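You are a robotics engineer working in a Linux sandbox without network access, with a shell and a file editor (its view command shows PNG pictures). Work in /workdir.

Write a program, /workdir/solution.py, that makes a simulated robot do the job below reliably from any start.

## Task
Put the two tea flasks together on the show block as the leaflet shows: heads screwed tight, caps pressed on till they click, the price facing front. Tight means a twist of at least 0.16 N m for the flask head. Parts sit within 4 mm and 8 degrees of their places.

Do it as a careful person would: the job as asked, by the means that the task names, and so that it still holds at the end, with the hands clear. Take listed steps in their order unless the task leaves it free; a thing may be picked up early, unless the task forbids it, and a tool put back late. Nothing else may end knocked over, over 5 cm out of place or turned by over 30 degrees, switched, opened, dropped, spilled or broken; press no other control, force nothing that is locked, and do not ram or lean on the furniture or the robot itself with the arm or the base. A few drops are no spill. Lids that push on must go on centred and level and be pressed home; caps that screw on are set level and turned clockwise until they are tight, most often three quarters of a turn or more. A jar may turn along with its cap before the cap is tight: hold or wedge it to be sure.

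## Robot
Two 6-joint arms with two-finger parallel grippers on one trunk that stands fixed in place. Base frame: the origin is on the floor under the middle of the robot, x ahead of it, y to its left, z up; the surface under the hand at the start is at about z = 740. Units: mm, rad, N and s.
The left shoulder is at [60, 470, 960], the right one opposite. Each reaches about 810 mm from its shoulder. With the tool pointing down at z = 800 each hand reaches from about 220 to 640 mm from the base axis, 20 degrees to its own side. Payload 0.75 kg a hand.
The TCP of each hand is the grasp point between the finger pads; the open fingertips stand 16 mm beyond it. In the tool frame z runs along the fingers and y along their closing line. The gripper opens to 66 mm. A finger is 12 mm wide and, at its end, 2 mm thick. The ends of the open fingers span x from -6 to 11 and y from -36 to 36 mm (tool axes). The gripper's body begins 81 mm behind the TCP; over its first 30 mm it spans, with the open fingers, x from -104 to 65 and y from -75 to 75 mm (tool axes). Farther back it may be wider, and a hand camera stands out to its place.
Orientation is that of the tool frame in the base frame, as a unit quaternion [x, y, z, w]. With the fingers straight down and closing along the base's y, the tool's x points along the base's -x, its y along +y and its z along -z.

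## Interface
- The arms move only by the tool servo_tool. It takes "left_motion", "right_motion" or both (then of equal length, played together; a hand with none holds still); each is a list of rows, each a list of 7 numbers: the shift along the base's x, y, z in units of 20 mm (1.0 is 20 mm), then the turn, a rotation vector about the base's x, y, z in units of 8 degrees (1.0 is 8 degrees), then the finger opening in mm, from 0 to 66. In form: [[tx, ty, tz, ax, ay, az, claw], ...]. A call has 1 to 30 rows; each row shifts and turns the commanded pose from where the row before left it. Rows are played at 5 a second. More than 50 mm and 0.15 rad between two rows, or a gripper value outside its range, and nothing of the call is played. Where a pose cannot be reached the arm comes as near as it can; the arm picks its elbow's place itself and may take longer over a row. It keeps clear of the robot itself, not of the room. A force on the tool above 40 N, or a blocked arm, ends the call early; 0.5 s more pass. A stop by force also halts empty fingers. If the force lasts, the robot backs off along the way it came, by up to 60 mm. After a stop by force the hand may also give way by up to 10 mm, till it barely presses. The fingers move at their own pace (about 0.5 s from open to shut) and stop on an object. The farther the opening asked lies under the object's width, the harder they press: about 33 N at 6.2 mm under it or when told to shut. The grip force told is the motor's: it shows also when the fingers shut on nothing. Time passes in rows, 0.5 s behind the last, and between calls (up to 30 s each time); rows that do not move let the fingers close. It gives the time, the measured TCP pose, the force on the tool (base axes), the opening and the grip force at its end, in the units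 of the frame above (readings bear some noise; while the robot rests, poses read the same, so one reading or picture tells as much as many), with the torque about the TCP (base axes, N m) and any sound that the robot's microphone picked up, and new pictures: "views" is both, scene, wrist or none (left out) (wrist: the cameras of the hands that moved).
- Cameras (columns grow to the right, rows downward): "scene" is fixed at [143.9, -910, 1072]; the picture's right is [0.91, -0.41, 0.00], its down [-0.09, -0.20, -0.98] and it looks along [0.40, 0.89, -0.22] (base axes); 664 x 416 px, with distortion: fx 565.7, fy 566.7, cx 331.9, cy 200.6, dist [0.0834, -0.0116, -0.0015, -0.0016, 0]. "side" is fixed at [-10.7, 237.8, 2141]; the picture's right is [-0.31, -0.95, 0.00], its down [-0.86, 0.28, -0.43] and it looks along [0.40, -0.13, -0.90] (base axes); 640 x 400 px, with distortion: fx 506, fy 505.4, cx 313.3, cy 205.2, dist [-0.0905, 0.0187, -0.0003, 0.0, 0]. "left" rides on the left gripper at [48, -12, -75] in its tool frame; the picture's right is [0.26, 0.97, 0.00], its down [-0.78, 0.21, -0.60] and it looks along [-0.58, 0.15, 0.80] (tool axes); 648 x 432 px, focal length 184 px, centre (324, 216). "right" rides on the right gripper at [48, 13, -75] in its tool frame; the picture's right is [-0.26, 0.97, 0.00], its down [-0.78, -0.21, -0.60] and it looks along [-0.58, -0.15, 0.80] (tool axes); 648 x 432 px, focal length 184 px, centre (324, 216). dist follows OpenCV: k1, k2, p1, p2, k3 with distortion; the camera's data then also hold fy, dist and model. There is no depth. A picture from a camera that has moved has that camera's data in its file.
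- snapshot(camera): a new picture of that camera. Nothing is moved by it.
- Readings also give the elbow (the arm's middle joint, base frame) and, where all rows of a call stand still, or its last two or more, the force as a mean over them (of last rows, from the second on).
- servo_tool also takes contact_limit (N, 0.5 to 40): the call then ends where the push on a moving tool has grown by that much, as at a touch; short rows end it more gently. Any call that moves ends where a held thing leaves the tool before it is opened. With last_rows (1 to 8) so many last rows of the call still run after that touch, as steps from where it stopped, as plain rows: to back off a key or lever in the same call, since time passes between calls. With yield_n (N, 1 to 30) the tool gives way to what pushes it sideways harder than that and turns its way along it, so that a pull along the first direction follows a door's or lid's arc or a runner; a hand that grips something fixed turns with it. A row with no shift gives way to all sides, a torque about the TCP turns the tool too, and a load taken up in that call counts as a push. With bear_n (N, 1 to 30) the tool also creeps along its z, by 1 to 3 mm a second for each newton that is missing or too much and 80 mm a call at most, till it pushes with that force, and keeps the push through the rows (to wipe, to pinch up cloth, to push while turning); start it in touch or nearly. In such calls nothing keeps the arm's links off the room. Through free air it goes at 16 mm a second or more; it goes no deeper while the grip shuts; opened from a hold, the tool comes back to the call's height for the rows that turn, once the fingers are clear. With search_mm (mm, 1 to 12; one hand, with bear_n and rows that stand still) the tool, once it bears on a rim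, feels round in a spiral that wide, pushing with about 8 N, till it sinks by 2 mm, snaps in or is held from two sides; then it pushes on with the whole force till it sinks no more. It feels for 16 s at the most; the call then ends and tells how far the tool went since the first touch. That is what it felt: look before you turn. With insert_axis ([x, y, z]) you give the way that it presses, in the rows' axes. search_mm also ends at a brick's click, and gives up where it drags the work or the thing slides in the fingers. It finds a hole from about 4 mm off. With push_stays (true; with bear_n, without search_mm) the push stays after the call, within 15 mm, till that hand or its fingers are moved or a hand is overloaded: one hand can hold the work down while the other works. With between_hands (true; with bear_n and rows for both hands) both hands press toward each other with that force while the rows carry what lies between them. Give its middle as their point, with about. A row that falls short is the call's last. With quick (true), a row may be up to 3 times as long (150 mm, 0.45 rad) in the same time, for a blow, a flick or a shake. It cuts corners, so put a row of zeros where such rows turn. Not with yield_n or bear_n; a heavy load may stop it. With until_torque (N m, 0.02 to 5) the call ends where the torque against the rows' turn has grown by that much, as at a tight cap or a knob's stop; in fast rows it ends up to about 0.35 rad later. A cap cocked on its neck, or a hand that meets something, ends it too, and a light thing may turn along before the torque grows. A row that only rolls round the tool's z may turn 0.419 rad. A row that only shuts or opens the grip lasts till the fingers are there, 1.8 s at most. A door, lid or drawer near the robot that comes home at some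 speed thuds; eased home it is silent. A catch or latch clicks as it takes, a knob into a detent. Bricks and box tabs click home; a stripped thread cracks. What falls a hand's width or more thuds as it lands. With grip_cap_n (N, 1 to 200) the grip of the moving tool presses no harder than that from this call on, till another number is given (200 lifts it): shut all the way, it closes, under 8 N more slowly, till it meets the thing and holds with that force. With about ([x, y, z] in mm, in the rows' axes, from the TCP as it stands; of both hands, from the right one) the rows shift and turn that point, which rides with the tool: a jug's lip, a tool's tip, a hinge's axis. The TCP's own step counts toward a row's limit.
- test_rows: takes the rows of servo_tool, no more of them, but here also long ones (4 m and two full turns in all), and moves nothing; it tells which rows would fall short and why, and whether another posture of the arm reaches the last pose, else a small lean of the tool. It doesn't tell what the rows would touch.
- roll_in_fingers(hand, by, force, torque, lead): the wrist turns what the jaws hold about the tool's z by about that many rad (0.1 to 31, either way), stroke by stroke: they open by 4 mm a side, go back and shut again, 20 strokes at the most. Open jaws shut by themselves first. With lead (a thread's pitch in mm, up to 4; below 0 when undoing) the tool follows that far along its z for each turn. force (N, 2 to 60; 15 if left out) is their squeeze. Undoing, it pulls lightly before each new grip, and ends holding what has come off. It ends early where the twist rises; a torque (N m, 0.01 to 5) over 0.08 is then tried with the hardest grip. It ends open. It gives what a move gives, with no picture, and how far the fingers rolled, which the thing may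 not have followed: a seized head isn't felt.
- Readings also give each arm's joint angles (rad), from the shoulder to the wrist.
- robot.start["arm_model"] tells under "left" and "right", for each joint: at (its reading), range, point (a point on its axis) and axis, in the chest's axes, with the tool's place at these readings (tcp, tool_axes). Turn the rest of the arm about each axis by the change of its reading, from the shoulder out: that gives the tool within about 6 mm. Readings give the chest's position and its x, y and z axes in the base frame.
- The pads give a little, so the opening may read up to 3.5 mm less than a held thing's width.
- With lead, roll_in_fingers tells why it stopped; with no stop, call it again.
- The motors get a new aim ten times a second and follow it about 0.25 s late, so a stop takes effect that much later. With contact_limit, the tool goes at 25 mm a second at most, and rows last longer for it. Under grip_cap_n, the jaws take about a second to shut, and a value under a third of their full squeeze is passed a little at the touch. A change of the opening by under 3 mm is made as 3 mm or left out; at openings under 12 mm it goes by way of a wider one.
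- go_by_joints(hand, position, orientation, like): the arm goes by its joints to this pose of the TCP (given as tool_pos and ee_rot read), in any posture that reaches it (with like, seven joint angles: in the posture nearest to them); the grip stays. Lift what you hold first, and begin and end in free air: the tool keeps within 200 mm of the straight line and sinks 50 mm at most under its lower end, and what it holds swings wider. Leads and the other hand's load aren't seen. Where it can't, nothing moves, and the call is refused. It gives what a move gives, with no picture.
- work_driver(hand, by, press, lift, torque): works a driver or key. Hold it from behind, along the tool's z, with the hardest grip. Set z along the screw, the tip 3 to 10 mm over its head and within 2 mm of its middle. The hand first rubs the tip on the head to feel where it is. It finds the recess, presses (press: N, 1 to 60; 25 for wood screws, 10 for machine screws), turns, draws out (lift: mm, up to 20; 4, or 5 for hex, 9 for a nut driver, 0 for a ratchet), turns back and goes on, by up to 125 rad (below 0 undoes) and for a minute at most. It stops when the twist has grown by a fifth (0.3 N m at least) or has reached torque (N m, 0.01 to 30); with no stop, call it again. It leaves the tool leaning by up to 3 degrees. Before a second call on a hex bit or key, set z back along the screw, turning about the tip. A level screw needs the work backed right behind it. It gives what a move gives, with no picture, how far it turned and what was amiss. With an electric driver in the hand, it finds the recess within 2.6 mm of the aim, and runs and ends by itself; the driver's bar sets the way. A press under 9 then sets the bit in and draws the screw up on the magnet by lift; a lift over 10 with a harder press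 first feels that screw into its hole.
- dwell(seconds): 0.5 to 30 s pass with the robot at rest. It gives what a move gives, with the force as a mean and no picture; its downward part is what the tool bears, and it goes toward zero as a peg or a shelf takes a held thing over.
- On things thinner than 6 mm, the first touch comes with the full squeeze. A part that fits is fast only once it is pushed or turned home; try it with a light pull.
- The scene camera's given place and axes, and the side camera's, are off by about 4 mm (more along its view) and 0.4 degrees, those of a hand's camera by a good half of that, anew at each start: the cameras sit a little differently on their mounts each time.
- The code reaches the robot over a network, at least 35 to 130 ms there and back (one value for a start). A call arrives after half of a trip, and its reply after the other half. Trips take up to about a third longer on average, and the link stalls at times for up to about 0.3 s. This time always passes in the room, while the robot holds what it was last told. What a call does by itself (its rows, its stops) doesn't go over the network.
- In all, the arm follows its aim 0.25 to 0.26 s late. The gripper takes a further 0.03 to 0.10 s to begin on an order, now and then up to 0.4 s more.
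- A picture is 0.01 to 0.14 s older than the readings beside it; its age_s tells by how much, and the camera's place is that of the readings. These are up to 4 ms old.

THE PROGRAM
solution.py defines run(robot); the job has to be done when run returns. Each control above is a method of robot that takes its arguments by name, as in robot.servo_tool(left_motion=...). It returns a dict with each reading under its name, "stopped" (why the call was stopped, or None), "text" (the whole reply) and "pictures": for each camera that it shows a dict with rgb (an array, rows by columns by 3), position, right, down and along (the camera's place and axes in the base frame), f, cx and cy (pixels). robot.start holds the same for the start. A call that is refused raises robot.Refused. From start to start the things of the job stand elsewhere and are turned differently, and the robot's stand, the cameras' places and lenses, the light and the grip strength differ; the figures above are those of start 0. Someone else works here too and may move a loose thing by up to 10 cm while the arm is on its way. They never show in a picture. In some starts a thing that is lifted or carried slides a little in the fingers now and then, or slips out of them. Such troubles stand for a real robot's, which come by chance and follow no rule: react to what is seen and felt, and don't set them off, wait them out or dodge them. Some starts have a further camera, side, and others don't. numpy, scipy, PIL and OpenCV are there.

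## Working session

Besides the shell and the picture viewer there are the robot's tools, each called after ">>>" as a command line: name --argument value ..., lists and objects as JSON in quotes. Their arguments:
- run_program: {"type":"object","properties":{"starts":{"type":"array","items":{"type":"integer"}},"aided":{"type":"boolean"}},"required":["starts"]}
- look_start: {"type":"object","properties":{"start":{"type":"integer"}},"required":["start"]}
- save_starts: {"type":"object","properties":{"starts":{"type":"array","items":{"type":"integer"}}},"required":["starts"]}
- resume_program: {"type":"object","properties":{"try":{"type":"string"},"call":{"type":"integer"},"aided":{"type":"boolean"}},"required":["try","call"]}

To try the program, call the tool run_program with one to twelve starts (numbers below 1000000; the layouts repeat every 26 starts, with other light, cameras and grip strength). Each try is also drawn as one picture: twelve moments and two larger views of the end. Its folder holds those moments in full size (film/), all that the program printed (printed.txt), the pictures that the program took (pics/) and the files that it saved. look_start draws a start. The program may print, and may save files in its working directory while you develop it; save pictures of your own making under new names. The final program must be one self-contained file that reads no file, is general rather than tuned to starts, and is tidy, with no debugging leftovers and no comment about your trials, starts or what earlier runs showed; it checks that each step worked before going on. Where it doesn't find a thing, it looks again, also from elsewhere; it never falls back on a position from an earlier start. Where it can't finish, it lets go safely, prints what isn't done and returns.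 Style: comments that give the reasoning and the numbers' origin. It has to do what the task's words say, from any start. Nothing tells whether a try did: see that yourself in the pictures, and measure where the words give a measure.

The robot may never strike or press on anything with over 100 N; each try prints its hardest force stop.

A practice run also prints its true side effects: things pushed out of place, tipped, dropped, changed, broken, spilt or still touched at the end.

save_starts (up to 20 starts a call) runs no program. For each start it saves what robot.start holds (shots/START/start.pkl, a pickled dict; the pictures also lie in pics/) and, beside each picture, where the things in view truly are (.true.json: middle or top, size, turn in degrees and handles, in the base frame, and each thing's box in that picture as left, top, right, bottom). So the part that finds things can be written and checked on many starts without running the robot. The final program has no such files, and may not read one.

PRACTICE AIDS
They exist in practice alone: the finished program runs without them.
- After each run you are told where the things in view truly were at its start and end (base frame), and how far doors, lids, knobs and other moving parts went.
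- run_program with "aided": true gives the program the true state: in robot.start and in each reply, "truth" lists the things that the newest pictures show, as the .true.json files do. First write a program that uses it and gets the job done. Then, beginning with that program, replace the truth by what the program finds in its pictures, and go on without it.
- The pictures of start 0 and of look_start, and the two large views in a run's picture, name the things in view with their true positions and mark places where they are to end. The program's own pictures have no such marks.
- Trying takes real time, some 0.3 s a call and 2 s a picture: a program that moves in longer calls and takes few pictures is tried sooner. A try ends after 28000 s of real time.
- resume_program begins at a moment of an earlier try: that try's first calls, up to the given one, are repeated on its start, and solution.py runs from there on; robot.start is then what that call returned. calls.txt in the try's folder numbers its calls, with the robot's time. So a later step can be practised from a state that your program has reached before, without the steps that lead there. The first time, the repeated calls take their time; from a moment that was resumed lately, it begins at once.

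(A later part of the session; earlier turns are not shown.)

>>> run_program --starts '[86,88,100,103,93,98,79,87,89,83,84,99]' --aided true

```text
start 86: the program ran to its end; ended at 920 s after 280 calls; force stops 0; side effects: none; picture: runs/030_start86/film.png
truly, at the start (base frame, mm): flask boot middle [379.0, 222.0, 760.0], turned -158.0 degrees; tea flask middle [644.0, 169.0, 813.0], turned -76.0 degrees; tea strainer middle [770.0, 292.0, 758.0], turned 99.0 degrees; carry ring middle [484.0, 125.0, 759.0], turned 0.0 degrees; flask boot middle [337.0, -137.0, 753.0], turned -124.0 degrees; tea flask middle [627.0, -263.0, 813.0], turned 175.0 degrees; tea strainer middle [699.0, -363.0, 773.0], turned 115.0 degrees; carry ring middle [484.0, -225.0, 759.0], turned 0.0 degrees; price sign middle [428.0, -50.0, 772.0], turned -90.0 degrees; flask head middle [635.0, 346.0, 766.0], turned 92.0 degrees; spout cap middle [492.0, 324.0, 757.0], turned 38.0 degrees; flask head middle [643.0, -430.0, 766.0], turned -90.0 degrees; spout cap middle [466.0, -411.0, 757.0], turned -18.0 degrees; blue kit board middle [553.0, -50.0, 750.0], turned -90.0 degrees; show block middle [576.0, -50.0, 760.0], turned -90.0 degrees
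truly, at the end (base frame, mm): flask boot middle [591.0, 10.0, 773.0], turned -11.0 degrees; tea flask middle [591.0, 9.0, 829.0], turned -33.0 degrees; tea strainer middle [770.0, 292.0, 758.0], turned 99.0 degrees; carry ring middle [591.0, 20.0, 879.0], turned 90.0 degrees; flask boot middle [592.0, -108.0, 773.0], turned -113.0 degrees; tea flask middle [592.0, -108.0, 829.0], turned -175.0 degrees; tea strainer middle [699.0, -363.0, 773.0], turned 115.0 degrees; carry ring middle [592.0, -118.0, 879.0], turned -92.0 degrees; price sign middle [428.0, -50.0, 772.0], turned -90.0 degrees; flask head middle [635.0, 346.0, 766.0], turned 92.0 degrees; spout cap middle [492.0, 324.0, 757.0], turned 38.0 degrees; flask head middle [643.0, -430.0, 766.0], turned -90.0 degrees; spout cap middle [466.0, -411.0, 757.0], turned -18.0 degrees; grey tub middle [418.0, -725.0, 760.0], turned -90.0 degrees; flask leaflet middle [833.0, -50.0, 873.0], turned -90.0 degrees; show block middle [576.0, -49.0, 760.0], turned -90.0 degrees
[197 392s] the left strainer cannot be taken where it lies.
[209 443s] the left arm cannot go that way.
[215 488s] the left strainer cannot be taken where it lies.
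[226 538s] the left arm cannot go that way.
[232 583s] the left strainer cannot be taken where it lies.
[238 625s] the left strainer cannot be taken where it lies.
tion occurred:

Traceback (most recent call last):
  File "<string>", line 113, in run
  File "<string>", line 110, in whole
  File "/workdir/src/h_job.py", line 438, in run
    job.work()
    ~~~~~~~~^^
  File "/workdir/src/h_job.py", line 396, in work
    print(f'Trying again: {trouble}.')
    ~~~~~^^^^^^^^^^^^^^^^^^^^^^^^^^^^^
  File "<string>", line 25, in print
RuntimeError: too much trouble

start 88: the program ran to its end; ended at 1402 s after 753 calls; force stops 0; side effects: none; picture: runs/030_start88/film.png
truly, at the start (base frame, mm): flask boot middle [376.0, 113.0, 760.0], turned 159.0 degrees; tea flask middle [643.0, 150.0, 813.0], turned -90.0 degrees; tea strainer middle [583.0, 234.0, 773.0], turned 24.0 degrees; carry ring middle [484.0, 125.0, 759.0], turned 0.0 degrees; flask boot middle [501.0, -338.0, 761.0], turned -52.0 degrees; tea flask middle [631.0, -255.0, 813.0], turned -145.0 degrees; tea strainer middle [775.0, -310.0, 758.0], turned -90.0 degrees; carry ring middle [484.0, -225.0, 759.0], turned 0.0 degrees; price sign middle [428.0, -50.0, 772.0], turned -90.0 degrees; flask head middle [643.0, 330.0, 766.0], turned -90.0 degrees; spout cap middle [476.0, 337.0, 757.0], turned 71.0 degrees; flask head middle [643.0, -430.0, 766.0], turned -90.0 degrees; spout cap middle [473.0, -420.0, 757.0], turned -90.0 degrees; blue kit board middle [553.0, -50.0, 750.0], turned -90.0 degrees; show block middle [576.0, -50.0, 760.0], turned -90.0 degrees
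truly, at the end (base frame, mm): flask boot middle [590.0, 9.0, 773.0], turned -164.0 degrees; tea flask middle [590.0, 8.0, 829.0], turned -27.0 degrees; tea strainer middle [590.0, 8.0, 877.0], turned 86.0 degrees; carry ring middle [589.0, 19.0, 879.0], turned 90.0 degrees; flask boot middle [590.0, -112.0, 773.0], turned -135.0 degrees; tea flask middle [590.0, -113.0, 829.0], turned -132.0 degrees; tea strainer middle [589.0, -113.0, 877.0], turned -12.0 degrees; carry ring middle [590.0, -123.0, 879.0], turned -88.0 degrees; price sign middle [531.0, -51.0, 784.0], turned -90.0 degrees; flask head middle [590.0, 8.0, 902.0], turned 144.0 degrees; spout cap middle [590.0, 8.0, 918.0], turned 51.0 degrees; flask head middle [590.0, -113.0, 902.0], turned 144.0 degrees; spout cap middle [590.0, -113.0, 918.0], turned -60.0 degrees; grey tub middle [418.0, -725.0, 760.0], turned -90.0 degrees; security tag middle [248.0, -740.0, 750.0], turned -110.0 degrees; blue kit board middle [553.0, -50.0, 750.0], turned -90.0 degrees
[266 496s] the right strainer sits oddly in the fingers.
[753 1402s] Done: both flasks and the price sign stand on the show block.

start 100: the program ran to its end; ended at 1266 s after 728 calls; force stops 0; side effects: none; picture: runs/030_start100/film.png
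truly, at the start (base frame, mm): flask boot middle [375.0, 334.0, 759.0], turned -61.0 degrees; tea flask middle [643.0, 250.0, 813.0], turned -90.0 degrees; tea strainer middle [778.0, 350.0, 758.0], turned -84.0 degrees; carry ring middle [484.0, 225.0, 759.0], turned 0.0 degrees; flask boot middle [379.0, -138.0, 760.0], turned 175.0 degrees; tea flask middle [633.0, -150.0, 813.0], turned 82.0 degrees; tea strainer middle [717.0, -256.0, 773.0], turned -70.0 degrees; carry ring middle [484.0, -125.0, 759.0], turned 0.0 degrees; price sign middle [428.0, 50.0, 772.0], turned -90.0 degrees; flask head middle [660.0, 418.0, 766.0], turned -95.0 degrees; spout cap middle [473.0, 420.0, 757.0], turned -90.0 degrees; flask head middle [634.0, -340.0, 766.0], turned -33.0 degrees; spout cap middle [473.0, -320.0, 757.0], turned -90.0 degrees; blue kit board middle [553.0, 50.0, 750.0], turned -90.0 degrees; show block middle [576.0, 50.0, 760.0], turned -90.0 degrees
truly, at the end (base frame, mm): flask boot middle [593.0, 111.0, 773.0], turned 179.0 degrees; tea flask middle [592.0, 111.0, 829.0], turned -114.0 degrees; tea strainer middle [593.0, 110.0, 877.0], turned -73.0 degrees; carry ring middle [591.0, 122.0, 879.0], turned 92.0 degrees; flask boot middle [593.0, -8.0, 773.0], turned -82.0 degrees; tea flask middle [594.0, -8.0, 829.0], turned 24.0 degrees; tea strainer middle [594.0, -7.0, 877.0], turned -41.0 degrees; carry ring middle [594.0, -18.0, 879.0], turned -90.0 degrees; price sign middle [532.0, 51.0, 784.0], turned -90.0 degrees; flask head middle [592.0, 111.0, 902.0], turned 70.0 degrees; spout cap middle [592.0, 111.0, 918.0], turned -117.0 degrees; flask head middle [594.0, -8.0, 902.0], turned -105.0 degrees; spout cap middle [594.0, -8.0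, 918.0], turned -70.0 degrees; grey tub middle [418.0, -625.0, 760.0], turned -90.0 degrees; security tag middle [248.0, -640.0, 750.0], turned -110.0 degrees; blue kit board middle [553.0, 50.0, 750.0], turned -90.0 degrees
[728 1266s] Done: both flasks and the price sign stand on the show block.

start 103: the program ran to its end; ended at 1558 s after 785 calls; force stops 0; side effects: none; picture: runs/030_start103/film.png
truly, at the start (base frame, mm): flask boot middle [386.0, 299.0, 761.0], turned -85.0 degrees; tea flask middle [651.0, 263.0, 813.0], turned -116.0 degrees; tea strainer middle [771.0, 358.0, 758.0], turned 80.0 degrees; carry ring middle [484.0, 225.0, 759.0], turned 0.0 degrees; flask boot middle [374.0, -183.0, 759.0], turned 148.0 degrees; tea flask middle [648.0, -135.0, 813.0], turned -162.0 degrees; tea strainer middle [530.0, -314.0, 773.0], turned -77.0 degrees; carry ring middle [484.0, -125.0, 759.0], turned 0.0 degrees; price sign middle [428.0, 50.0, 772.0], turned -90.0 degrees; flask head middle [631.0, 397.0, 766.0], turned 69.0 degrees; spout cap middle [473.0, 420.0, 757.0], turned -90.0 degrees; flask head middle [643.0, -330.0, 766.0], turned -90.0 degrees; spout cap middle [473.0, -320.0, 757.0], turned -90.0 degrees; blue kit board middle [553.0, 50.0, 750.0], turned -90.0 degrees; show block middle [576.0, 50.0, 760.0], turned -90.0 degrees
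truly, at the end (base frame, mm): flask boot middle [593.0, 111.0, 773.0], turned 87.0 degrees; tea flask middle [592.0, 111.0, 829.0], turned -136.0 degrees; tea strainer middle [592.0, 110.0, 877.0], turned -12.0 degrees; carry ring middle [592.0, 121.0, 879.0], turned 92.0 degrees; flask boot middle [593.0, -10.0, 773.0], turned -93.0 degrees; tea flask middle [592.0, -10.0, 829.0], turned -154.0 degrees; tea strainer middle [593.0, -10.0, 877.0], turned -61.0 degrees; carry ring middle [593.0, -20.0, 879.0], turned -88.0 degrees; price sign middle [532.0, 51.0, 784.0], turned -90.0 degrees; flask head middle [592.0, 111.0, 902.0], turned -131.0 degrees; spout cap middle [592.0, 111.0, 918.0], turned -110.0 degrees; flask head middle [592.0, -10.0, 902.0], turned 61.0 degrees; spout cap middle [592.0, -10.0, 918.0], turned -70.0 degrees; grey tub middle [418.0, -625.0, 760.0], turned -90.0 degrees; security tag middle [248.0, -640.0, 750.0], turned -110.0 degrees; blue kit board middle [553.0, 50.0, 750.0], turned -90.0 degrees
[230 535s] the left strainer cannot be taken where it lies.
[263 650s] the left strainer is nowhere to be seen.
[785 1558s] Done: both flasks and the price sign stand on the show block.

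start 93: the simulator could not run this start; take another

start 98: the program ran to its end; ended at 1500 s after 867 calls; force stops 0; side effects: none; picture: runs/030_start98/film.png
truly, at the start (base frame, mm): flask boot middle [442.0, 81.0, 761.0], turned 101.0 degrees; tea flask middle [683.0, 166.0, 813.0], turned -49.0 degrees; tea strainer middle [607.0, 218.0, 773.0], turned -173.0 degrees; carry ring middle [534.0, 125.0, 759.0], turned 0.0 degrees; flask boot middle [445.0, -469.0, 761.0], turned 89.0 degrees; tea flask middle [693.0, -250.0, 813.0], turned -90.0 degrees; tea strainer middle [583.0, -416.0, 773.0], turned 75.0 degrees; carry ring middle [534.0, -225.0, 759.0], turned 0.0 degrees; price sign middle [478.0, -50.0, 772.0], turned -90.0 degrees; flask head middle [685.0, 366.0, 766.0], turned 22.0 degrees; spout cap middle [538.0, 350.0, 757.0], turned 144.0 degrees; flask head middle [676.0, -446.0, 766.0], turned -111.0 degrees; spout cap middle [523.0, -420.0, 757.0], turned -90.0 degrees; blue kit board middle [603.0, -50.0, 750.0], turned -90.0 degrees; show block middle [626.0, -50.0, 760.0], turned -90.0 degrees
truly, at the end (base frame, mm): flask boot middle [641.0, 9.0, 773.0], turned -28.0 degrees; tea flask middle [640.0, 9.0, 829.0], turned 15.0 degrees; tea strainer middle [640.0, 9.0, 877.0], turned 169.0 degrees; carry ring middle [640.0, 20.0, 879.0], turned 90.0 degrees; flask boot middle [641.0, -110.0, 773.0], turned 14.0 degrees; tea flask middle [640.0, -111.0, 829.0], turned -84.0 degrees; tea strainer middle [641.0, -110.0, 877.0], turned -1.0 degrees; carry ring middle [641.0, -121.0, 879.0], turned -88.0 degrees; price sign middle [582.0, -50.0, 784.0], turned -90.0 degrees; flask head middle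 [640.0, 9.0, 902.0], turned -139.0 degrees; spout cap middle [640.0, 9.0, 918.0], turned 154.0 degrees; flask head middle [640.0, -111.0, 902.0], turned 131.0 degrees; spout cap middle [640.0, -111.0, 918.0], turned -80.0 degrees; grey tub middle [468.0, -725.0, 760.0], turned -90.0 degrees; security tag middle [298.0, -740.0, 750.0], turned -110.0 degrees; blue kit board middle [603.0, -50.0, 750.0], turned -90.0 degrees
[224 399s] the left arm stopped: left hand out of reach, approached as far as the arm c
[298 538s] the left arm stopped: left hand out of reach, approached as far as the arm c
[867 1500s] Done: both flasks and the price sign stand on the show block.

start 79: the program ran to its end; ended at 1561 s after 899 calls; force stops 0; side effects: fl cap green is still touched; picture: runs/030_start79/film.png
truly, at the start (base frame, mm): flask boot middle [403.0, 238.0, 761.0], turned 90.0 degrees; tea flask middle [663.0, 138.0, 813.0], turned 148.0 degrees; tea strainer middle [700.0, 233.0, 773.0], turned 120.0 degrees; carry ring middle [484.0, 125.0, 759.0], turned 0.0 degrees; flask boot middle [379.0, -249.0, 760.0], turned -120.0 degrees; tea flask middle [628.0, -233.0, 813.0], turned -37.0 degrees; tea strainer middle [531.0, -413.0, 773.0], turned -101.0 degrees; carry ring middle [484.0, -225.0, 759.0], turned 0.0 degrees; price sign middle [428.0, -50.0, 772.0], turned -90.0 degrees; flask head middle [643.0, 330.0, 766.0], turned -90.0 degrees; spout cap middle [473.0, 320.0, 757.0], turned -90.0 degrees; flask head middle [643.0, -430.0, 766.0], turned -90.0 degrees; spout cap middle [473.0, -420.0, 757.0], turned -90.0 degrees; blue kit board middle [553.0, -50.0, 750.0], turned -90.0 degrees; show block middle [576.0, -50.0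, 760.0], turned -90.0 degrees
truly, at the end (base frame, mm): flask boot middle [592.0, 10.0, 773.0], turned -19.0 degrees; tea flask middle [592.0, 10.0, 829.0], turned -163.0 degrees; tea strainer middle [592.0, 10.0, 877.0], turned 94.0 degrees; carry ring middle [593.0, 20.0, 879.0], turned 89.0 degrees; flask boot middle [589.0, -110.0, 773.0], turned 109.0 degrees; tea flask middle [588.0, -110.0, 829.0], turned -44.0 degrees; tea strainer middle [588.0, -110.0, 877.0], turned -58.0 degrees; carry ring middle [588.0, -121.0, 879.0], turned -89.0 degrees; price sign middle [428.0, -50.0, 772.0], turned -90.0 degrees; flask head middle [592.0, 10.0, 902.0], turned 32.0 degrees; spout cap middle [592.0, 10.0, 918.0], turned -109.0 degrees; flask head middle [588.0, -110.0, 902.0], turned 126.0 degrees; spout cap middle [569.0, -120.0, 971.0], turned -67.0 degrees; show block middle [575.0, -49.0, 760.0], turned -91.0 degrees; blue kit board middle [553.0, -50.0, 750.0], turned -90.0 degrees; flask leaflet middle [833.0, -50.0, 873.0], turned -90.0 degrees
[307 531s] the left head is not in its place.
[336 585s] the left arm stopped: stopped in row 6 (left hand): the held thing left the 
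[842 1430s] the right cap does not go in.
[869 1487s] the right cap does not go in.
[896 1548s] the right cap does not go in.
[897 1550s] there is no place for the right cap.
tion occurred:

Traceback (most recent call last):
  File "<string>", line 113, in run
  File "<string>", line 110, in whole
  File "/workdir/src/h_job.py", line 438, in run
    job.work()
    ~~~~~~~~^^
  File "/workdir/src/h_job.py", line 396, in work
    print(f'Trying again: {trouble}.')
    ~~~~~^^^^^^^^^^^^^^^^^^^^^^^^^^^^^
  File "<string>", line 25, in print
RuntimeError: too much trouble

start 87: the program ran to its end; ended at 1328 s after 749 calls; force stops 0; side effects: none; picture: runs/030_start87/film.png
truly, at the start (base frame, mm): flask boot middle [430.0, 35.0, 761.0], turned 122.0 degrees; tea flask middle [643.0, 150.0, 813.0], turned -90.0 degrees; tea strainer middle [720.0, 272.0, 773.0], turned -32.0 degrees; carry ring middle [484.0, 125.0, 759.0], turned 0.0 degrees; flask boot middle [373.0, -147.0, 759.0], turned 93.0 degrees; tea flask middle [631.0, -243.0, 813.0], turned 101.0 degrees; tea strainer middle [702.0, -328.0, 773.0], turned 65.0 degrees; carry ring middle [484.0, -225.0, 759.0], turned 0.0 degrees; price sign middle [428.0, -50.0, 772.0], turned -90.0 degrees; flask head middle [625.0, 349.0, 766.0], turned -56.0 degrees; spout cap middle [476.0, 336.0, 757.0], turned 106.0 degrees; flask head middle [655.0, -404.0, 766.0], turned 93.0 degrees; spout cap middle [473.0, -420.0, 757.0], turned -90.0 degrees; blue kit board middle [553.0, -50.0, 750.0], turned -90.0 degrees; show block middle [576.0, -50.0, 760.0], turned -90.0 degrees
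truly, at the end (base frame, mm): flask boot middle [594.0, 8.0, 773.0], turned 34.0 degrees; tea flask middle [593.0, 8.0, 829.0], turned -40.0 degrees; tea strainer middle [594.0, 7.0, 877.0], turned -63.0 degrees; carry ring middle [594.0, 19.0, 879.0], turned 88.0 degrees; flask boot middle [591.0, -112.0, 773.0], turned 134.0 degrees; tea flask middle [590.0, -112.0, 829.0], turned 112.0 degrees; tea strainer middle [591.0, -111.0, 877.0], turned 82.0 degrees; carry ring middle [591.0, -122.0, 879.0], turned -88.0 degrees; price sign middle [533.0, -52.0, 784.0], turned -90.0 degrees; flask head middle [593.0, 8.0, 902.0], turned -177.0 degrees; spout cap middle [593.0, 8.0, 918.0], turned 84.0 degrees; flask head middle [590.0, -112.0, 902.0], turned -56.0 degrees; spout cap middle [590.0, -112.0, 918.0], turned -61.0 degrees; grey tub middle [418.0, -725.0, 760.0], turned -90.0 degrees; blue kit board middle [553.0, -50.0, 750.0], turned -90.0 degrees; show block middle [577.0, -51.0, 760.0], turned -91.0 degrees
[749 1328s] Done: both flasks and the price sign stand on the show block.

start 89: the program ran to its end; ended at 1315 s after 788 calls; force stops 0; side effects: none; picture: runs/030_start89/film.png
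truly, at the start (base frame, mm): flask boot middle [386.0, 377.0, 761.0], turned 77.0 degrees; tea flask middle [643.0, 250.0, 813.0], turned -90.0 degrees; tea strainer middle [541.0, 443.0, 773.0], turned -17.0 degrees; carry ring middle [484.0, 225.0, 759.0], turned 0.0 degrees; flask boot middle [473.0, -225.0, 761.0], turned -90.0 degrees; tea flask middle [643.0, -150.0, 813.0], turned -90.0 degrees; tea strainer middle [543.0, -226.0, 773.0], turned -146.0 degrees; carry ring middle [484.0, -125.0, 759.0], turned 0.0 degrees; price sign middle [428.0, 50.0, 772.0], turned -90.0 degrees; flask head middle [643.0, 430.0, 766.0], turned -90.0 degrees; spout cap middle [473.0, 420.0, 757.0], turned -90.0 degrees; flask head middle [643.0, -330.0, 766.0], turned -90.0 degrees; spout cap middle [473.0, -320.0, 757.0], turned -90.0 degrees; blue kit board middle [553.0, 50.0, 750.0], turned -90.0 degrees; show block middle [575.0, 50.0, 760.0], turned -90.0 degrees
truly, at the end (base frame, mm): flask boot middle [591.0, 112.0, 773.0], turned -117.0 degrees; tea flask middle [591.0, 113.0, 829.0], turned -97.0 degrees; tea strainer middle [592.0, 113.0, 877.0], turned -41.0 degrees; carry ring middle [592.0, 124.0, 879.0], turned 91.0 degrees; flask boot middle [591.0, -9.0, 773.0], turned 169.0 degrees; tea flask middle [590.0, -10.0, 829.0], turned -147.0 degrees; tea strainer middle [590.0, -10.0, 877.0], turned 21.0 degrees; carry ring middle [590.0, -20.0, 879.0], turned -89.0 degrees; price sign middle [533.0, 52.0, 784.0], turned -90.0 degrees; flask head middle [591.0, 113.0, 902.0], turned 77.0 degrees; spout cap middle [591.0, 113.0, 918.0], turned -109.0 degrees; flask head middle [590.0, -10.0, 902.0], turned -179.0 degrees; spout cap middle [590.0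, -10.0, 918.0], turned -65.0 degrees; grey tub middle [418.0, -625.0, 760.0], turned -90.0 degrees; blue kit board middle [553.0, 50.0, 750.0], turned -90.0 degrees; show block middle [576.0, 51.0, 760.0], turned -90.0 degrees
[248 416s] the right arm stopped: stopped in row 9 (right hand): the held thing left th
[500 846s] the right head does not go in.
[517 867s] the right head does not sit right.
[788 1315s] Done: both flasks and the price sign stand on the show block.

start 83: the program ran to its end; ended at 1281 s after 755 calls; force stops 0; side effects: none; picture: runs/030_start83/film.png
truly, at the start (base frame, mm): flask boot middle [375.0, 119.0, 759.0], turned -120.0 degrees; tea flask middle [643.0, 150.0, 813.0], turned -90.0 degrees; tea strainer middle [539.0, 290.0, 773.0], turned -4.0 degrees; carry ring middle [484.0, 125.0, 759.0], turned 0.0 degrees; flask boot middle [391.0, -246.0, 761.0], turned 51.0 degrees; tea flask middle [643.0, -250.0, 813.0], turned -90.0 degrees; tea strainer middle [565.0, -472.0, 773.0], turned 119.0 degrees; carry ring middle [484.0, -225.0, 759.0], turned 0.0 degrees; price sign middle [428.0, -50.0, 772.0], turned -90.0 degrees; flask head middle [643.0, 330.0, 766.0], turned -90.0 degrees; spout cap middle [473.0, 320.0, 757.0], turned -90.0 degrees; flask head middle [662.0, -438.0, 766.0], turned -177.0 degrees; spout cap middle [478.0, -431.0, 757.0], turned -146.0 degrees; blue kit board middle [553.0, -50.0, 750.0], turned -90.0 degrees; show block middle [575.0, -50.0, 760.0], turned -90.0 degrees
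truly, at the end (base frame, mm): flask boot middle [592.0, 12.0, 773.0], turned -134.0 degrees; tea flask middle [592.0, 13.0, 829.0], turned -97.0 degrees; tea strainer middle [592.0, 13.0, 877.0], turned -110.0 degrees; carry ring middle [592.0, 24.0, 879.0], turned 90.0 degrees; flask boot middle [591.0, -108.0, 773.0], turned -98.0 degrees; tea flask middle [590.0, -109.0, 829.0], turned -77.0 degrees; tea strainer middle [591.0, -108.0, 877.0], turned 168.0 degrees; carry ring middle [590.0, -120.0, 879.0], turned -92.0 degrees; price sign middle [532.0, -47.0, 784.0], turned -90.0 degrees; flask head middle [592.0, 13.0, 902.0], turned 16.0 degrees; spout cap middle [592.0, 13.0, 918.0], turned -110.0 degrees; flask head middle [590.0, -109.0, 902.0], turned 38.0 degrees; spout cap middle [590.0, -109.0, 918.0], turned -125.0 degrees; grey tub middle [418.0, -725.0, 760.0], turned -90.0 degrees; blue kit board middle [553.0, -50.0, 750.0], turned -90.0 degrees; show block middle [576.0, -48.0, 760.0], turned -90.0 degrees
[755 1281s] Done: both flasks and the price sign stand on the show block.

start 84: the program ran to its end; ended at 1487 s after 850 calls; force stops 0; side effects: none; picture: runs/030_start84/film.png
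truly, at the start (base frame, mm): flask boot middle [388.0, 407.0, 761.0], turned 137.0 degrees; tea flask middle [643.0, 250.0, 813.0], turned -90.0 degrees; tea strainer middle [570.0, 424.0, 773.0], turned -156.0 degrees; carry ring middle [484.0, 225.0, 759.0], turned 0.0 degrees; flask boot middle [384.0, -97.0, 761.0], turned -61.0 degrees; tea flask middle [663.0, -135.0, 813.0], turned -120.0 degrees; tea strainer middle [605.0, -232.0, 773.0], turned -29.0 degrees; carry ring middle [484.0, -125.0, 759.0], turned 0.0 degrees; price sign middle [428.0, 50.0, 772.0], turned -90.0 degrees; flask head middle [643.0, 430.0, 766.0], turned -90.0 degrees; spout cap middle [473.0, 420.0, 757.0], turned -90.0 degrees; flask head middle [643.0, -330.0, 766.0], turned -90.0 degrees; spout cap middle [473.0, -320.0, 757.0], turned -90.0 degrees; blue kit board middle [553.0, 50.0, 750.0], turned -90.0 degrees; show block middle [576.0, 50.0, 760.0], turned -90.0 degrees
truly, at the end (base frame, mm): flask boot middle [592.0, 110.0, 773.0], turned -69.0 degrees; tea flask middle [592.0, 110.0, 829.0], turned -97.0 degrees; tea strainer middle [593.0, 110.0, 877.0], turned 176.0 degrees; carry ring middle [591.0, 121.0, 879.0], turned 91.0 degrees; flask boot middle [592.0, -10.0, 773.0], turned -165.0 degrees; tea flask middle [592.0, -10.0, 829.0], turned -110.0 degrees; tea strainer middle [593.0, -10.0, 877.0], turned 16.0 degrees; carry ring middle [593.0, -21.0, 879.0], turned -89.0 degrees; price sign middle [532.0, 64.0, 773.0], turned -87.0 degrees; flask head middle [592.0, 110.0, 902.0], turned 72.0 degrees; spout cap middle [592.0, 110.0, 918.0], turned -108.0 degrees; flask head middle [592.0, -10.0, 902.0], turned 104.0 degrees; spout cap middle [592.0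, -10.0, 918.0], turned -69.0 degrees; show block middle [575.0, 50.0, 760.0], turned -90.0 degrees; blue kit board middle [553.0, 50.0, 750.0], turned -90.0 degrees; flask leaflet middle [836.0, 25.0, 873.0], turned -91.0 degrees
[31 68s] the left arm stopped: stopped in row 8 (left hand): the held thing left the 
[621 1062s] the left arm stopped: left hand out of reach, approached as far as the arm c
[752 1248s] the price sign does not sit right.
[796 1365s] no free way for the left hand.
[802 1379s] no free way for the left hand.
[808 1392s] no free way for the left hand.
tion occurred:

Traceback (most recent call last):
  File "<string>", line 113, in run
  File "<string>", line 110, in whole
  File "/workdir/src/h_job.py", line 438, in run
    job.work()
    ~~~~~~~~^^
  File "/workdir/src/h_job.py", line 396, in work
    print(f'Trying again: {trouble}.')
    ~~~~~^^^^^^^^^^^^^^^^^^^^^^^^^^^^^
  File "<string>", line 25, in print
RuntimeError: too much trouble

start 99: the program ran to its end; ended at 1296 s after 780 calls; force stops 0; side effects: none; picture: runs/030_start99/film.png
truly, at the start (base frame, mm): flask boot middle [390.0, 398.0, 761.0], turned -1.0 degrees; tea flask middle [643.0, 200.0, 813.0], turned -90.0 degrees; tea strainer middle [603.0, 312.0, 773.0], turned 55.0 degrees; carry ring middle [484.0, 175.0, 759.0], turned 0.0 degrees; flask boot middle [386.0, -218.0, 761.0], turned 152.0 degrees; tea flask middle [643.0, -200.0, 813.0], turned -90.0 degrees; tea strainer middle [535.0, -483.0, 758.0], turned -174.0 degrees; carry ring middle [484.0, -175.0, 759.0], turned 0.0 degrees; price sign middle [428.0, 0.0, 772.0], turned -90.0 degrees; flask head middle [643.0, 380.0, 766.0], turned -90.0 degrees; spout cap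 middle [473.0, 370.0, 757.0], turned -90.0 degrees; flask head middle [643.0, -380.0, 766.0], turned -90.0 degrees; spout cap middle [487.0, -383.0, 757.0], turned -179.0 degrees; blue kit board middle [553.0, 0.0, 750.0], turned -90.0 degrees; show block middle [575.0, 0.0, 760.0], turned -90.0 degrees
truly, at the end (base frame, mm): flask boot middle [590.0, 59.0, 773.0], turned -141.0 degrees; tea flask middle [590.0, 58.0, 829.0], turned -102.0 degrees; tea strainer middle [589.0, 59.0, 877.0], turned 52.0 degrees; carry ring middle [590.0, 70.0, 879.0], turned 90.0 degrees; flask boot middle [590.0, -61.0, 773.0], turned 53.0 degrees; tea flask middle [589.0, -61.0, 829.0], turned -86.0 degrees; tea strainer middle [589.0, -61.0, 877.0], turned -98.0 degrees; carry ring middle [590.0, -72.0, 879.0], turned -87.0 degrees; price sign middle [532.0, 0.0, 784.0], turned -90.0 degrees; flask head middle [590.0, 58.0, 902.0], turned 96.0 degrees; spout cap middle [590.0, 58.0, 918.0], turned -120.0 degrees; flask head middle [589.0, -61.0, 902.0], turned 104.0 degrees; spout cap middle [589.0, -61.0, 918.0], turned -152.0 degrees; grey tub middle [418.0, -675.0, 760.0], turned -90.0 degrees; security tag middle [248.0, -690.0, 750.0], turned -110.0 degrees; blue kit board middle [553.0, 0.0, 750.0], turned -90.0 degrees
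[741 1220s] the price sign does not go in.
[780 1296s] Done: both flasks and the price sign stand on the show block.
```

```bash
cd /workdir; cp -r src src_bak_030; awk '/== left strainer/{f=1} f' runs/030_start86/dev.txt | cut -c1-190 | head -60; echo; awk '/== left strainer/{f=1} f' runs/030_start103/dev.txt | cut -c1-190 | head -60
```

```text
[194 354s] == left strainer  [] pics 69
[197 392s]  block 0.00 [ 0.2 -0.4  0. ] 0.0585913147005277 [(array([  0.5,   1. , 760. ]), -90.0)]
[197 392s]  inspect left [-165.5   41.8  166.5] 0.83
[197 392s]  rest left strainer True 0.65/1 e-t [-1.5 -0.9  1. ] tilt 84/84 z729
[197 392s] PRINT Trying again: the left strainer cannot be taken where it lies.
[197 392s]    from fetch:76 < advance:345 < work:391
[201 400s] == left strainer  [] pics 70
[201 400s]  plan left left strainer to [-252.5  138.3  756.2] cost 15.0 tilt 129 world tilt 45 az -3 [-2.9 11.8  7.6  4.1  5.  -5.2]
[201 400s]  plan left left strainer to [ 16.3  57.4 851.6] cost 0.8 tilt 48 world tilt 38 az 60 [-5.6  6.8 17.7 -9.2  9.3 -9. ]
[201 400s]  plan left left strainer to [-240.   135.   756.2] cost 16.7 tilt 126 world tilt 43 az -4 [-2.4 11.8  7.5 -0.2  4.9 -2. ]
[201 400s]  plan left left strainer to [ 16.3  57.4 851.6] cost 1.0 tilt 48 world tilt 38 az 90 [ -6.2   5.4  20.9 -14.5   5.7  -8.5]
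[201 400s]  plan left left strainer to [-215.   160.   756.2] cost 15.0 tilt 129 world tilt 45 az -3 [-2.9 11.8  7.6  4.1  5.  -5.2]
[201 400s]  plan left left strainer to [ 16.3  57.4 851.6] cost 2.8 tilt 78 world tilt 8 az -180 [-10.    5.8  17.8   1.5   7.6  20.6]
[201 400s]  plan left left strainer to [-218.3  172.5  756.2] cost 15.0 tilt 129 world tilt 45 az -3 [-2.9 11.8  7.6  4.1  5.  -5.2]
[201 400s]  plan left left strainer to [ 16.3  57.4 851.6] cost 2.4 tilt 78 world tilt 8 az -150 [-10.2   6.4  16.5   1.6   8.9  15.3]
[201 400s]  plan left left strainer to [-227.5  181.7  756.2] cost 15.2 tilt 129 world tilt 45 az -3 [-2.9 11.8  7.6  4.1  5.  -5.2]
[201 400s]  plan left left strainer to [ 16.3  57.4 851.6] cost 0.5 tilt 48 world tilt 38 az -120 [-11.7   9.6  11.8   5.   15.    7.9]
[201 400s]  plan left left strainer to [-240.   185.   756.2] cost 15.1 tilt 129 world tilt 45 az -3 [-2.9 11.8  7.6  4.1  5.  -5.2]
[201 400s]  plan left left strainer to [ 16.3  57.4 851.6] cost 0.7 tilt 54 world tilt 32 az -90 [-10.5  10.7   8.9   2.5  17.    5.2]
[201 400s]  plan left left strainer to [-252.5  181.7  756.2] cost 14.4 tilt 129 world tilt 45 az -3 [-2.9 11.8  7.6  4.1  5.  -5.2]
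[201 400s]  plan left left strainer to [ 16.3  57.4 851.6] cost 2.2 tilt 66 world tilt 20 az -60 [-9.2  9.7 10.4  0.2 15.1  1.5]
[201 400s]  plan left left strainer to [-165.   280.   764.2] cost 14.9 tilt 129 world tilt 45 az -3 [-2.9 11.8  7.6  4.1  5.  -5.2]
[201 400s]  plan left left strainer to [ 16.3  57.4 851.6] cost 0.7 tilt 54 world tilt 32 az 0 [-4.3 10.7  8.7 -2.4 17.5 -3.6]
[201 400s]  plan left left strainer to [-161.7  267.5  764.2] cost 15.2 tilt 129 world tilt 45 az -3 [-2.9 11.8  7.6  4.1  5.  -5.2]
[201 400s]  plan left left strainer to [ 16.3  57.4 851.6] cost 0.5 tilt 48 world tilt 38 az 30 [-3.   9.7 11.2 -4.8 15.7 -6.5]
[201 400s]  plan left left strainer to [-152.5  258.3  764.2] cost 15.0 tilt 129 world tilt 45 az -3 [-2.9 11.8  7.6  4.1  5.  -5.2]
[201 400s]  plan left left strainer to [ 16.3  57.4 851.6] cost 0.6 tilt 48 world tilt 38 az 60 [-2.2  7.7 15.4 -7.1 12.  -8.3]
[201 400s]  plan left left strainer to [-140.   255.   764.2] cost 15.0 tilt 129 world tilt 45 az -3 [-2.9 11.8  7.6  4.1  5.  -5.2]
[201 400s]  plan left left strainer to [ 16.3  57.4 851.6] cost 0.8 tilt 48 world tilt 38 az 90 [ -2.1   6.   19.2 -10.5   8.1  -9.2]
[201 400s]  plan left left strainer to [-127.5  258.3  764.2] cost 17.9 tilt 126 world tilt 43 az -4 [-2.4 11.8  7.5 -0.2  4.9 -2. ]
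[201 400s]  plan left left strainer to [ 16.3  57.4 851.6] cost 1.3 tilt 48 world tilt 38 az -240 [ -3.3   4.8  22.  -17.2   4.6  -7.8]
[201 400s]  plan left left strainer to [-115.   280.   764.2] cost 18.3 tilt 126 world tilt 43 az -4 [-2.4 11.8  7.5 -0.2  4.9 -2. ]
[201 400s]  plan left left strainer to [ 16.3  57.4 851.6] cost 1.2 tilt 48 world tilt 38 az -180 [-8.   4.9 21.7 15.8  4.9  9. ]
[201 400s]  plan left left strainer to [-118.3  292.5  764.2] cost 15.0 tilt 129 world tilt 45 az -3 [-2.9 11.8  7.6  4.1  5.  -5.2]
[201 400s]  plan left left strainer to [ 16.3  57.4 851.6] cost 0.7 tilt 48 world tilt 38 az -150 [-8.9  6.2 18.8  9.6  8.5 10.1]
[201 400s]  plan left left strainer to [-127.5  301.7  764.2] cost 15.1 tilt 129 world tilt 45 az -3 [-2.9 11.8  7.6  4.1  5.  -5.2]
[201 400s]  plan left left strainer to [ 16.3  57.4 851.6] cost 0.6 tilt 48 world tilt 38 az -120 [-8.7  7.9 14.9  6.4 12.4  9. ]
[201 400s]  plan left left strainer to [-140.   305.   764.2] cost 15.3 tilt 129 world tilt 45 az -3 [-2.9 11.8  7.6  4.1  5.  -5.2]
[201 400s]  plan left left strainer to [ 16.3  57.4 851.6] cost 0.4 tilt 48 world tilt 38 az -90 [-7.9 10.  10.7  4.2 16.2  7.1]
[201 400s]  plan left left strainer to [-152.5  301.7  764.2] cost 14.8 tilt 129 world tilt 45 az -3 [-2.9 11.8  7.6  4.1  5.  -5.2]
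[201 400s]  plan left left strainer to [ 16.3  57.4 851.6] cost 1.0 tilt 54 world tilt 32 az -60 [-6.6 10.8  8.4  1.8 17.7  4. ]
[201 400s]  plan left left strainer to [-161.7  292.5  764.2] cost 14.3 tilt 129 world tilt 45 az -3 [-2.9 11.8  7.6  4.1  5.  -5.2]
[201 400s]  plan left left strainer to [ 16.3  57.4 851.6] cost 1.4 tilt 60 world tilt 26 az -30 [-5.4 10.3  9.1 -0.3 16.9  0.2]
[201 400s]  plan left left strainer to [-278.3  107.5  756.2] cost 21.0 tilt 126 world tilt 43 az -4 [-2.4 11.8  7.5 -0.2  4.9 -2. ]
[201 400s]  plan left left strainer to [-275.   120.   756.2] cost 15.0 tilt 129 world tilt 45 az -3 [-2.9 11.8  7.6  4.1  5.  -5.2]
[201 400s]  plan left left strainer to [-278.3  132.5  756.2] cost 15.1 tilt 129 world tilt 45 az -3 [-2.9 11.8  7.6  4.1  5.  -5.2]
[201 400s]  plan left left strainer to [-287.5  141.7  756.2] cost 15.3 tilt 129 world tilt 45 az -3 [-2.9 11.8  7.6  4.1  5.  -5.2]
[201 400s]  plan left left strainer to [ 16.3  57.4 851.6] cost 3.5 tilt 75 world tilt 14 az -121 [-11.3   8.4  12.6   0.4  13.2  10.1]
[201 400s]  plan left left strainer to [-300.   145.   756.2] cost 14.8 tilt 129 world tilt 45 az -3 [-2.9 11.8  7.6  4.1  5.  -5.2]
[201 400s]  plan left left strainer to [ 16.3  57.4 851.6] cost 1.0 tilt 57 world tilt 29 az -90 [-11.6  10.7   8.9   1.7  16.9   4.2]
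[203 436s]  rest left strainer True 0.67/1 e-t [-0.4 -0.1  0.5] tilt 85/84 z729
[205 438s]  rest left strainer True 0.69/1 e-t [-0.4  0.   0.3] tilt 85/84 z729
[207 440s]   settle 2 [-0.7 -0.6 -2. ] [-1.1  0.4 -0.6]
[209 443s]  rest left strainer True 0.69/1 e-t [-1.7  0.2  0.8] tilt 88/84 z729
[209 443s] PRINT Trying again: the left arm cannot go that way.
[209 443s]    from sure:302 < glide:298 < pick:178 < fetch:78 < advance:345 < work:391
[213 454s] == left strainer  [] pics 73
[215 488s]  block 0.00 [ 0.2 -0.4  0. ] 0.0585913147005277 [(array([  0.5,   1. , 760. ]), -90.0)]
[215 488s]  inspect left [-164.8   41.4  164.5] 0.83
[215 488s]  rest left strainer True 0.68/1 e-t [-1.9 -1.   1.4] tilt 84/84 z729

[177 311s] == left strainer  [] pics 64
[178 316s]  plan left left strainer to [-281.7   27.5  756.2] cost 2.7 tilt 120 world tilt 38 az -6 [-1.7 11.3  8.1  0.9  5.4 -1.8]
[178 316s]  plan left left strainer to [ 15.3  59.6 851.6] cost 1.4 tilt 54 world tilt 32 az 30 [-7.   7.9 14.7 -5.7 11.4 -9.7]
[180 334s]  rest left strainer True 0.72/1 e-t [-0.3  0.5 -0.7] tilt 81/84 z728
[182 336s]  rest left strainer True 0.74/1 e-t [ 0.2  0.7 -0.7] tilt 81/84 z728
[184 340s]   settle 2 [ 0.4 -0.7  1.8] [-0.1 -0.2 -0.1]
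[186 343s]  rest left strainer True 0.71/1 e-t [-0.8  0.9  0.3] tilt 84/84 z728
[190 350s]  held  0.70/1 gap 31.9 pad [-4.1 -0.1  7.9] e-t [ 0.5  0.7 -1.1] tilt 83/85 z785
[193 364s]  held raised 0.27/92 gap 31.9 pad [-4.1 -0.1  7.9] e-t [ 0.9  1.2 -0.1] tilt 85/87 z758
[196 372s] == left strainer  [] pics 69
[196 372s]  plan left left strainer to [ 15.3  59.6 851.6] cost 1.4 tilt 54 world tilt 32 az 30 [-7.   7.9 14.8 -5.7 11.4 -9.7]
[198 386s]  rest left strainer False 0.31/12 e-t [  7.4 -11.    0.2] tilt 86/85 z731
[198 386s]  spot left strainer False 0.38/37 
[198 386s] == left strainer  [] pics 70
[200 392s]  spot left strainer False 0.44/111 
[202 397s]  spot left strainer False 0.44/87 
[204 403s]  spot left strainer False 0.39/148 
[206 413s]  spot left strainer False 0.35/124 
[208 424s]  spot left strainer False 0.33/136 
[210 436s]  spot left strainer False 0.35/124 
[212 449s]  spot left strainer False 0.38/100 
[215 458s]  spot left strainer False 0.32/112 
[217 466s]  spot left strainer False 0.26/64 
[219 473s]  spot left strainer False 0.36/76 
[221 481s]  spot left strainer False 0.36/52 
[223 488s]  spot left strainer False 0.36/40 
[225 496s]  spot left strainer False 0.36/40 
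[227 504s]  spot left strainer False 0.25/76 
[227 504s]  spot left strainer True 0.34/124 e-t [529.8 189.    6.8] tilt 0/85 z731
[227 504s] == left strainer  [] pics 84
[230 535s]  block 0.00 [0. 0. 0.] 0.0 [(array([  0.5,   0. , 760. ]), -90.0)]
[230 535s]  inspect left [-241.    57.4  173.3] 0.84
[230 535s]  rest left strainer False 0.20/12 e-t [529.8 189.    6.8] tilt 0/85 z731
[230 535s]  spot left strainer False 0.34/37 
[230 535s] PRINT Trying again: the left strainer cannot be taken where it lies.
[230 535s]    from fetch:76 < advance:345 < work:391
[234 543s] == left strainer  [] pics 85
[236 544s]  spot left strainer False 0.33/37 
[238 548s]  spot left strainer False 0.33/37 
[240 554s]  spot left strainer False 0.34/111 
[242 562s]  spot left strainer False 0.33/112 
[244 572s]  spot left strainer False 0.30/112 
[246 583s]  spot left strainer False 0.28/88 
[248 594s]  spot left strainer False 0.30/76 
[251 602s]  spot left strainer False 0.29/88 
[253 609s]  spot left strainer False 0.14/52 
[255 616s]  spot left strainer False 0.27/100 
[257 625s]  spot left strainer False 0.27/64 
[259 632s]  spot left strainer False 0.33/64 
[261 641s]  spot left strainer False 0.33/64 
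[263 650s]  spot left strainer False 0.31/76 
[263 650s]  spot left strainer False 0.29/100 
[263 650s] PRINT Trying again: the left strainer is nowhere to be seen.
[263 650s]    from find:35 < advance:341 < work:391
[267 677s] == left strainer  [] pics 99
[269 678s]  spot left strainer True 0.76/76 e-t [-0.1  2.5  0.4] tilt 85/85 z731
[269 678s] == left strainer  [] pics 100
[269 678s]  plan left left strainer to [ 15.3  59.6 851.6] cost 0.7 tilt 45 world tilt 40 az 34 [-6.3  7.8 15.7 -7.3 11.5 -8.3]
[271 687s]  rest left strainer True 0.66/1 e-t [-0.1  0.2 -0.7] tilt 85/85 z731
[273 690s]  rest left strainer True 0.66/1 e-t [-0.3  0.3 -1. ] tilt 85/85 z731
```

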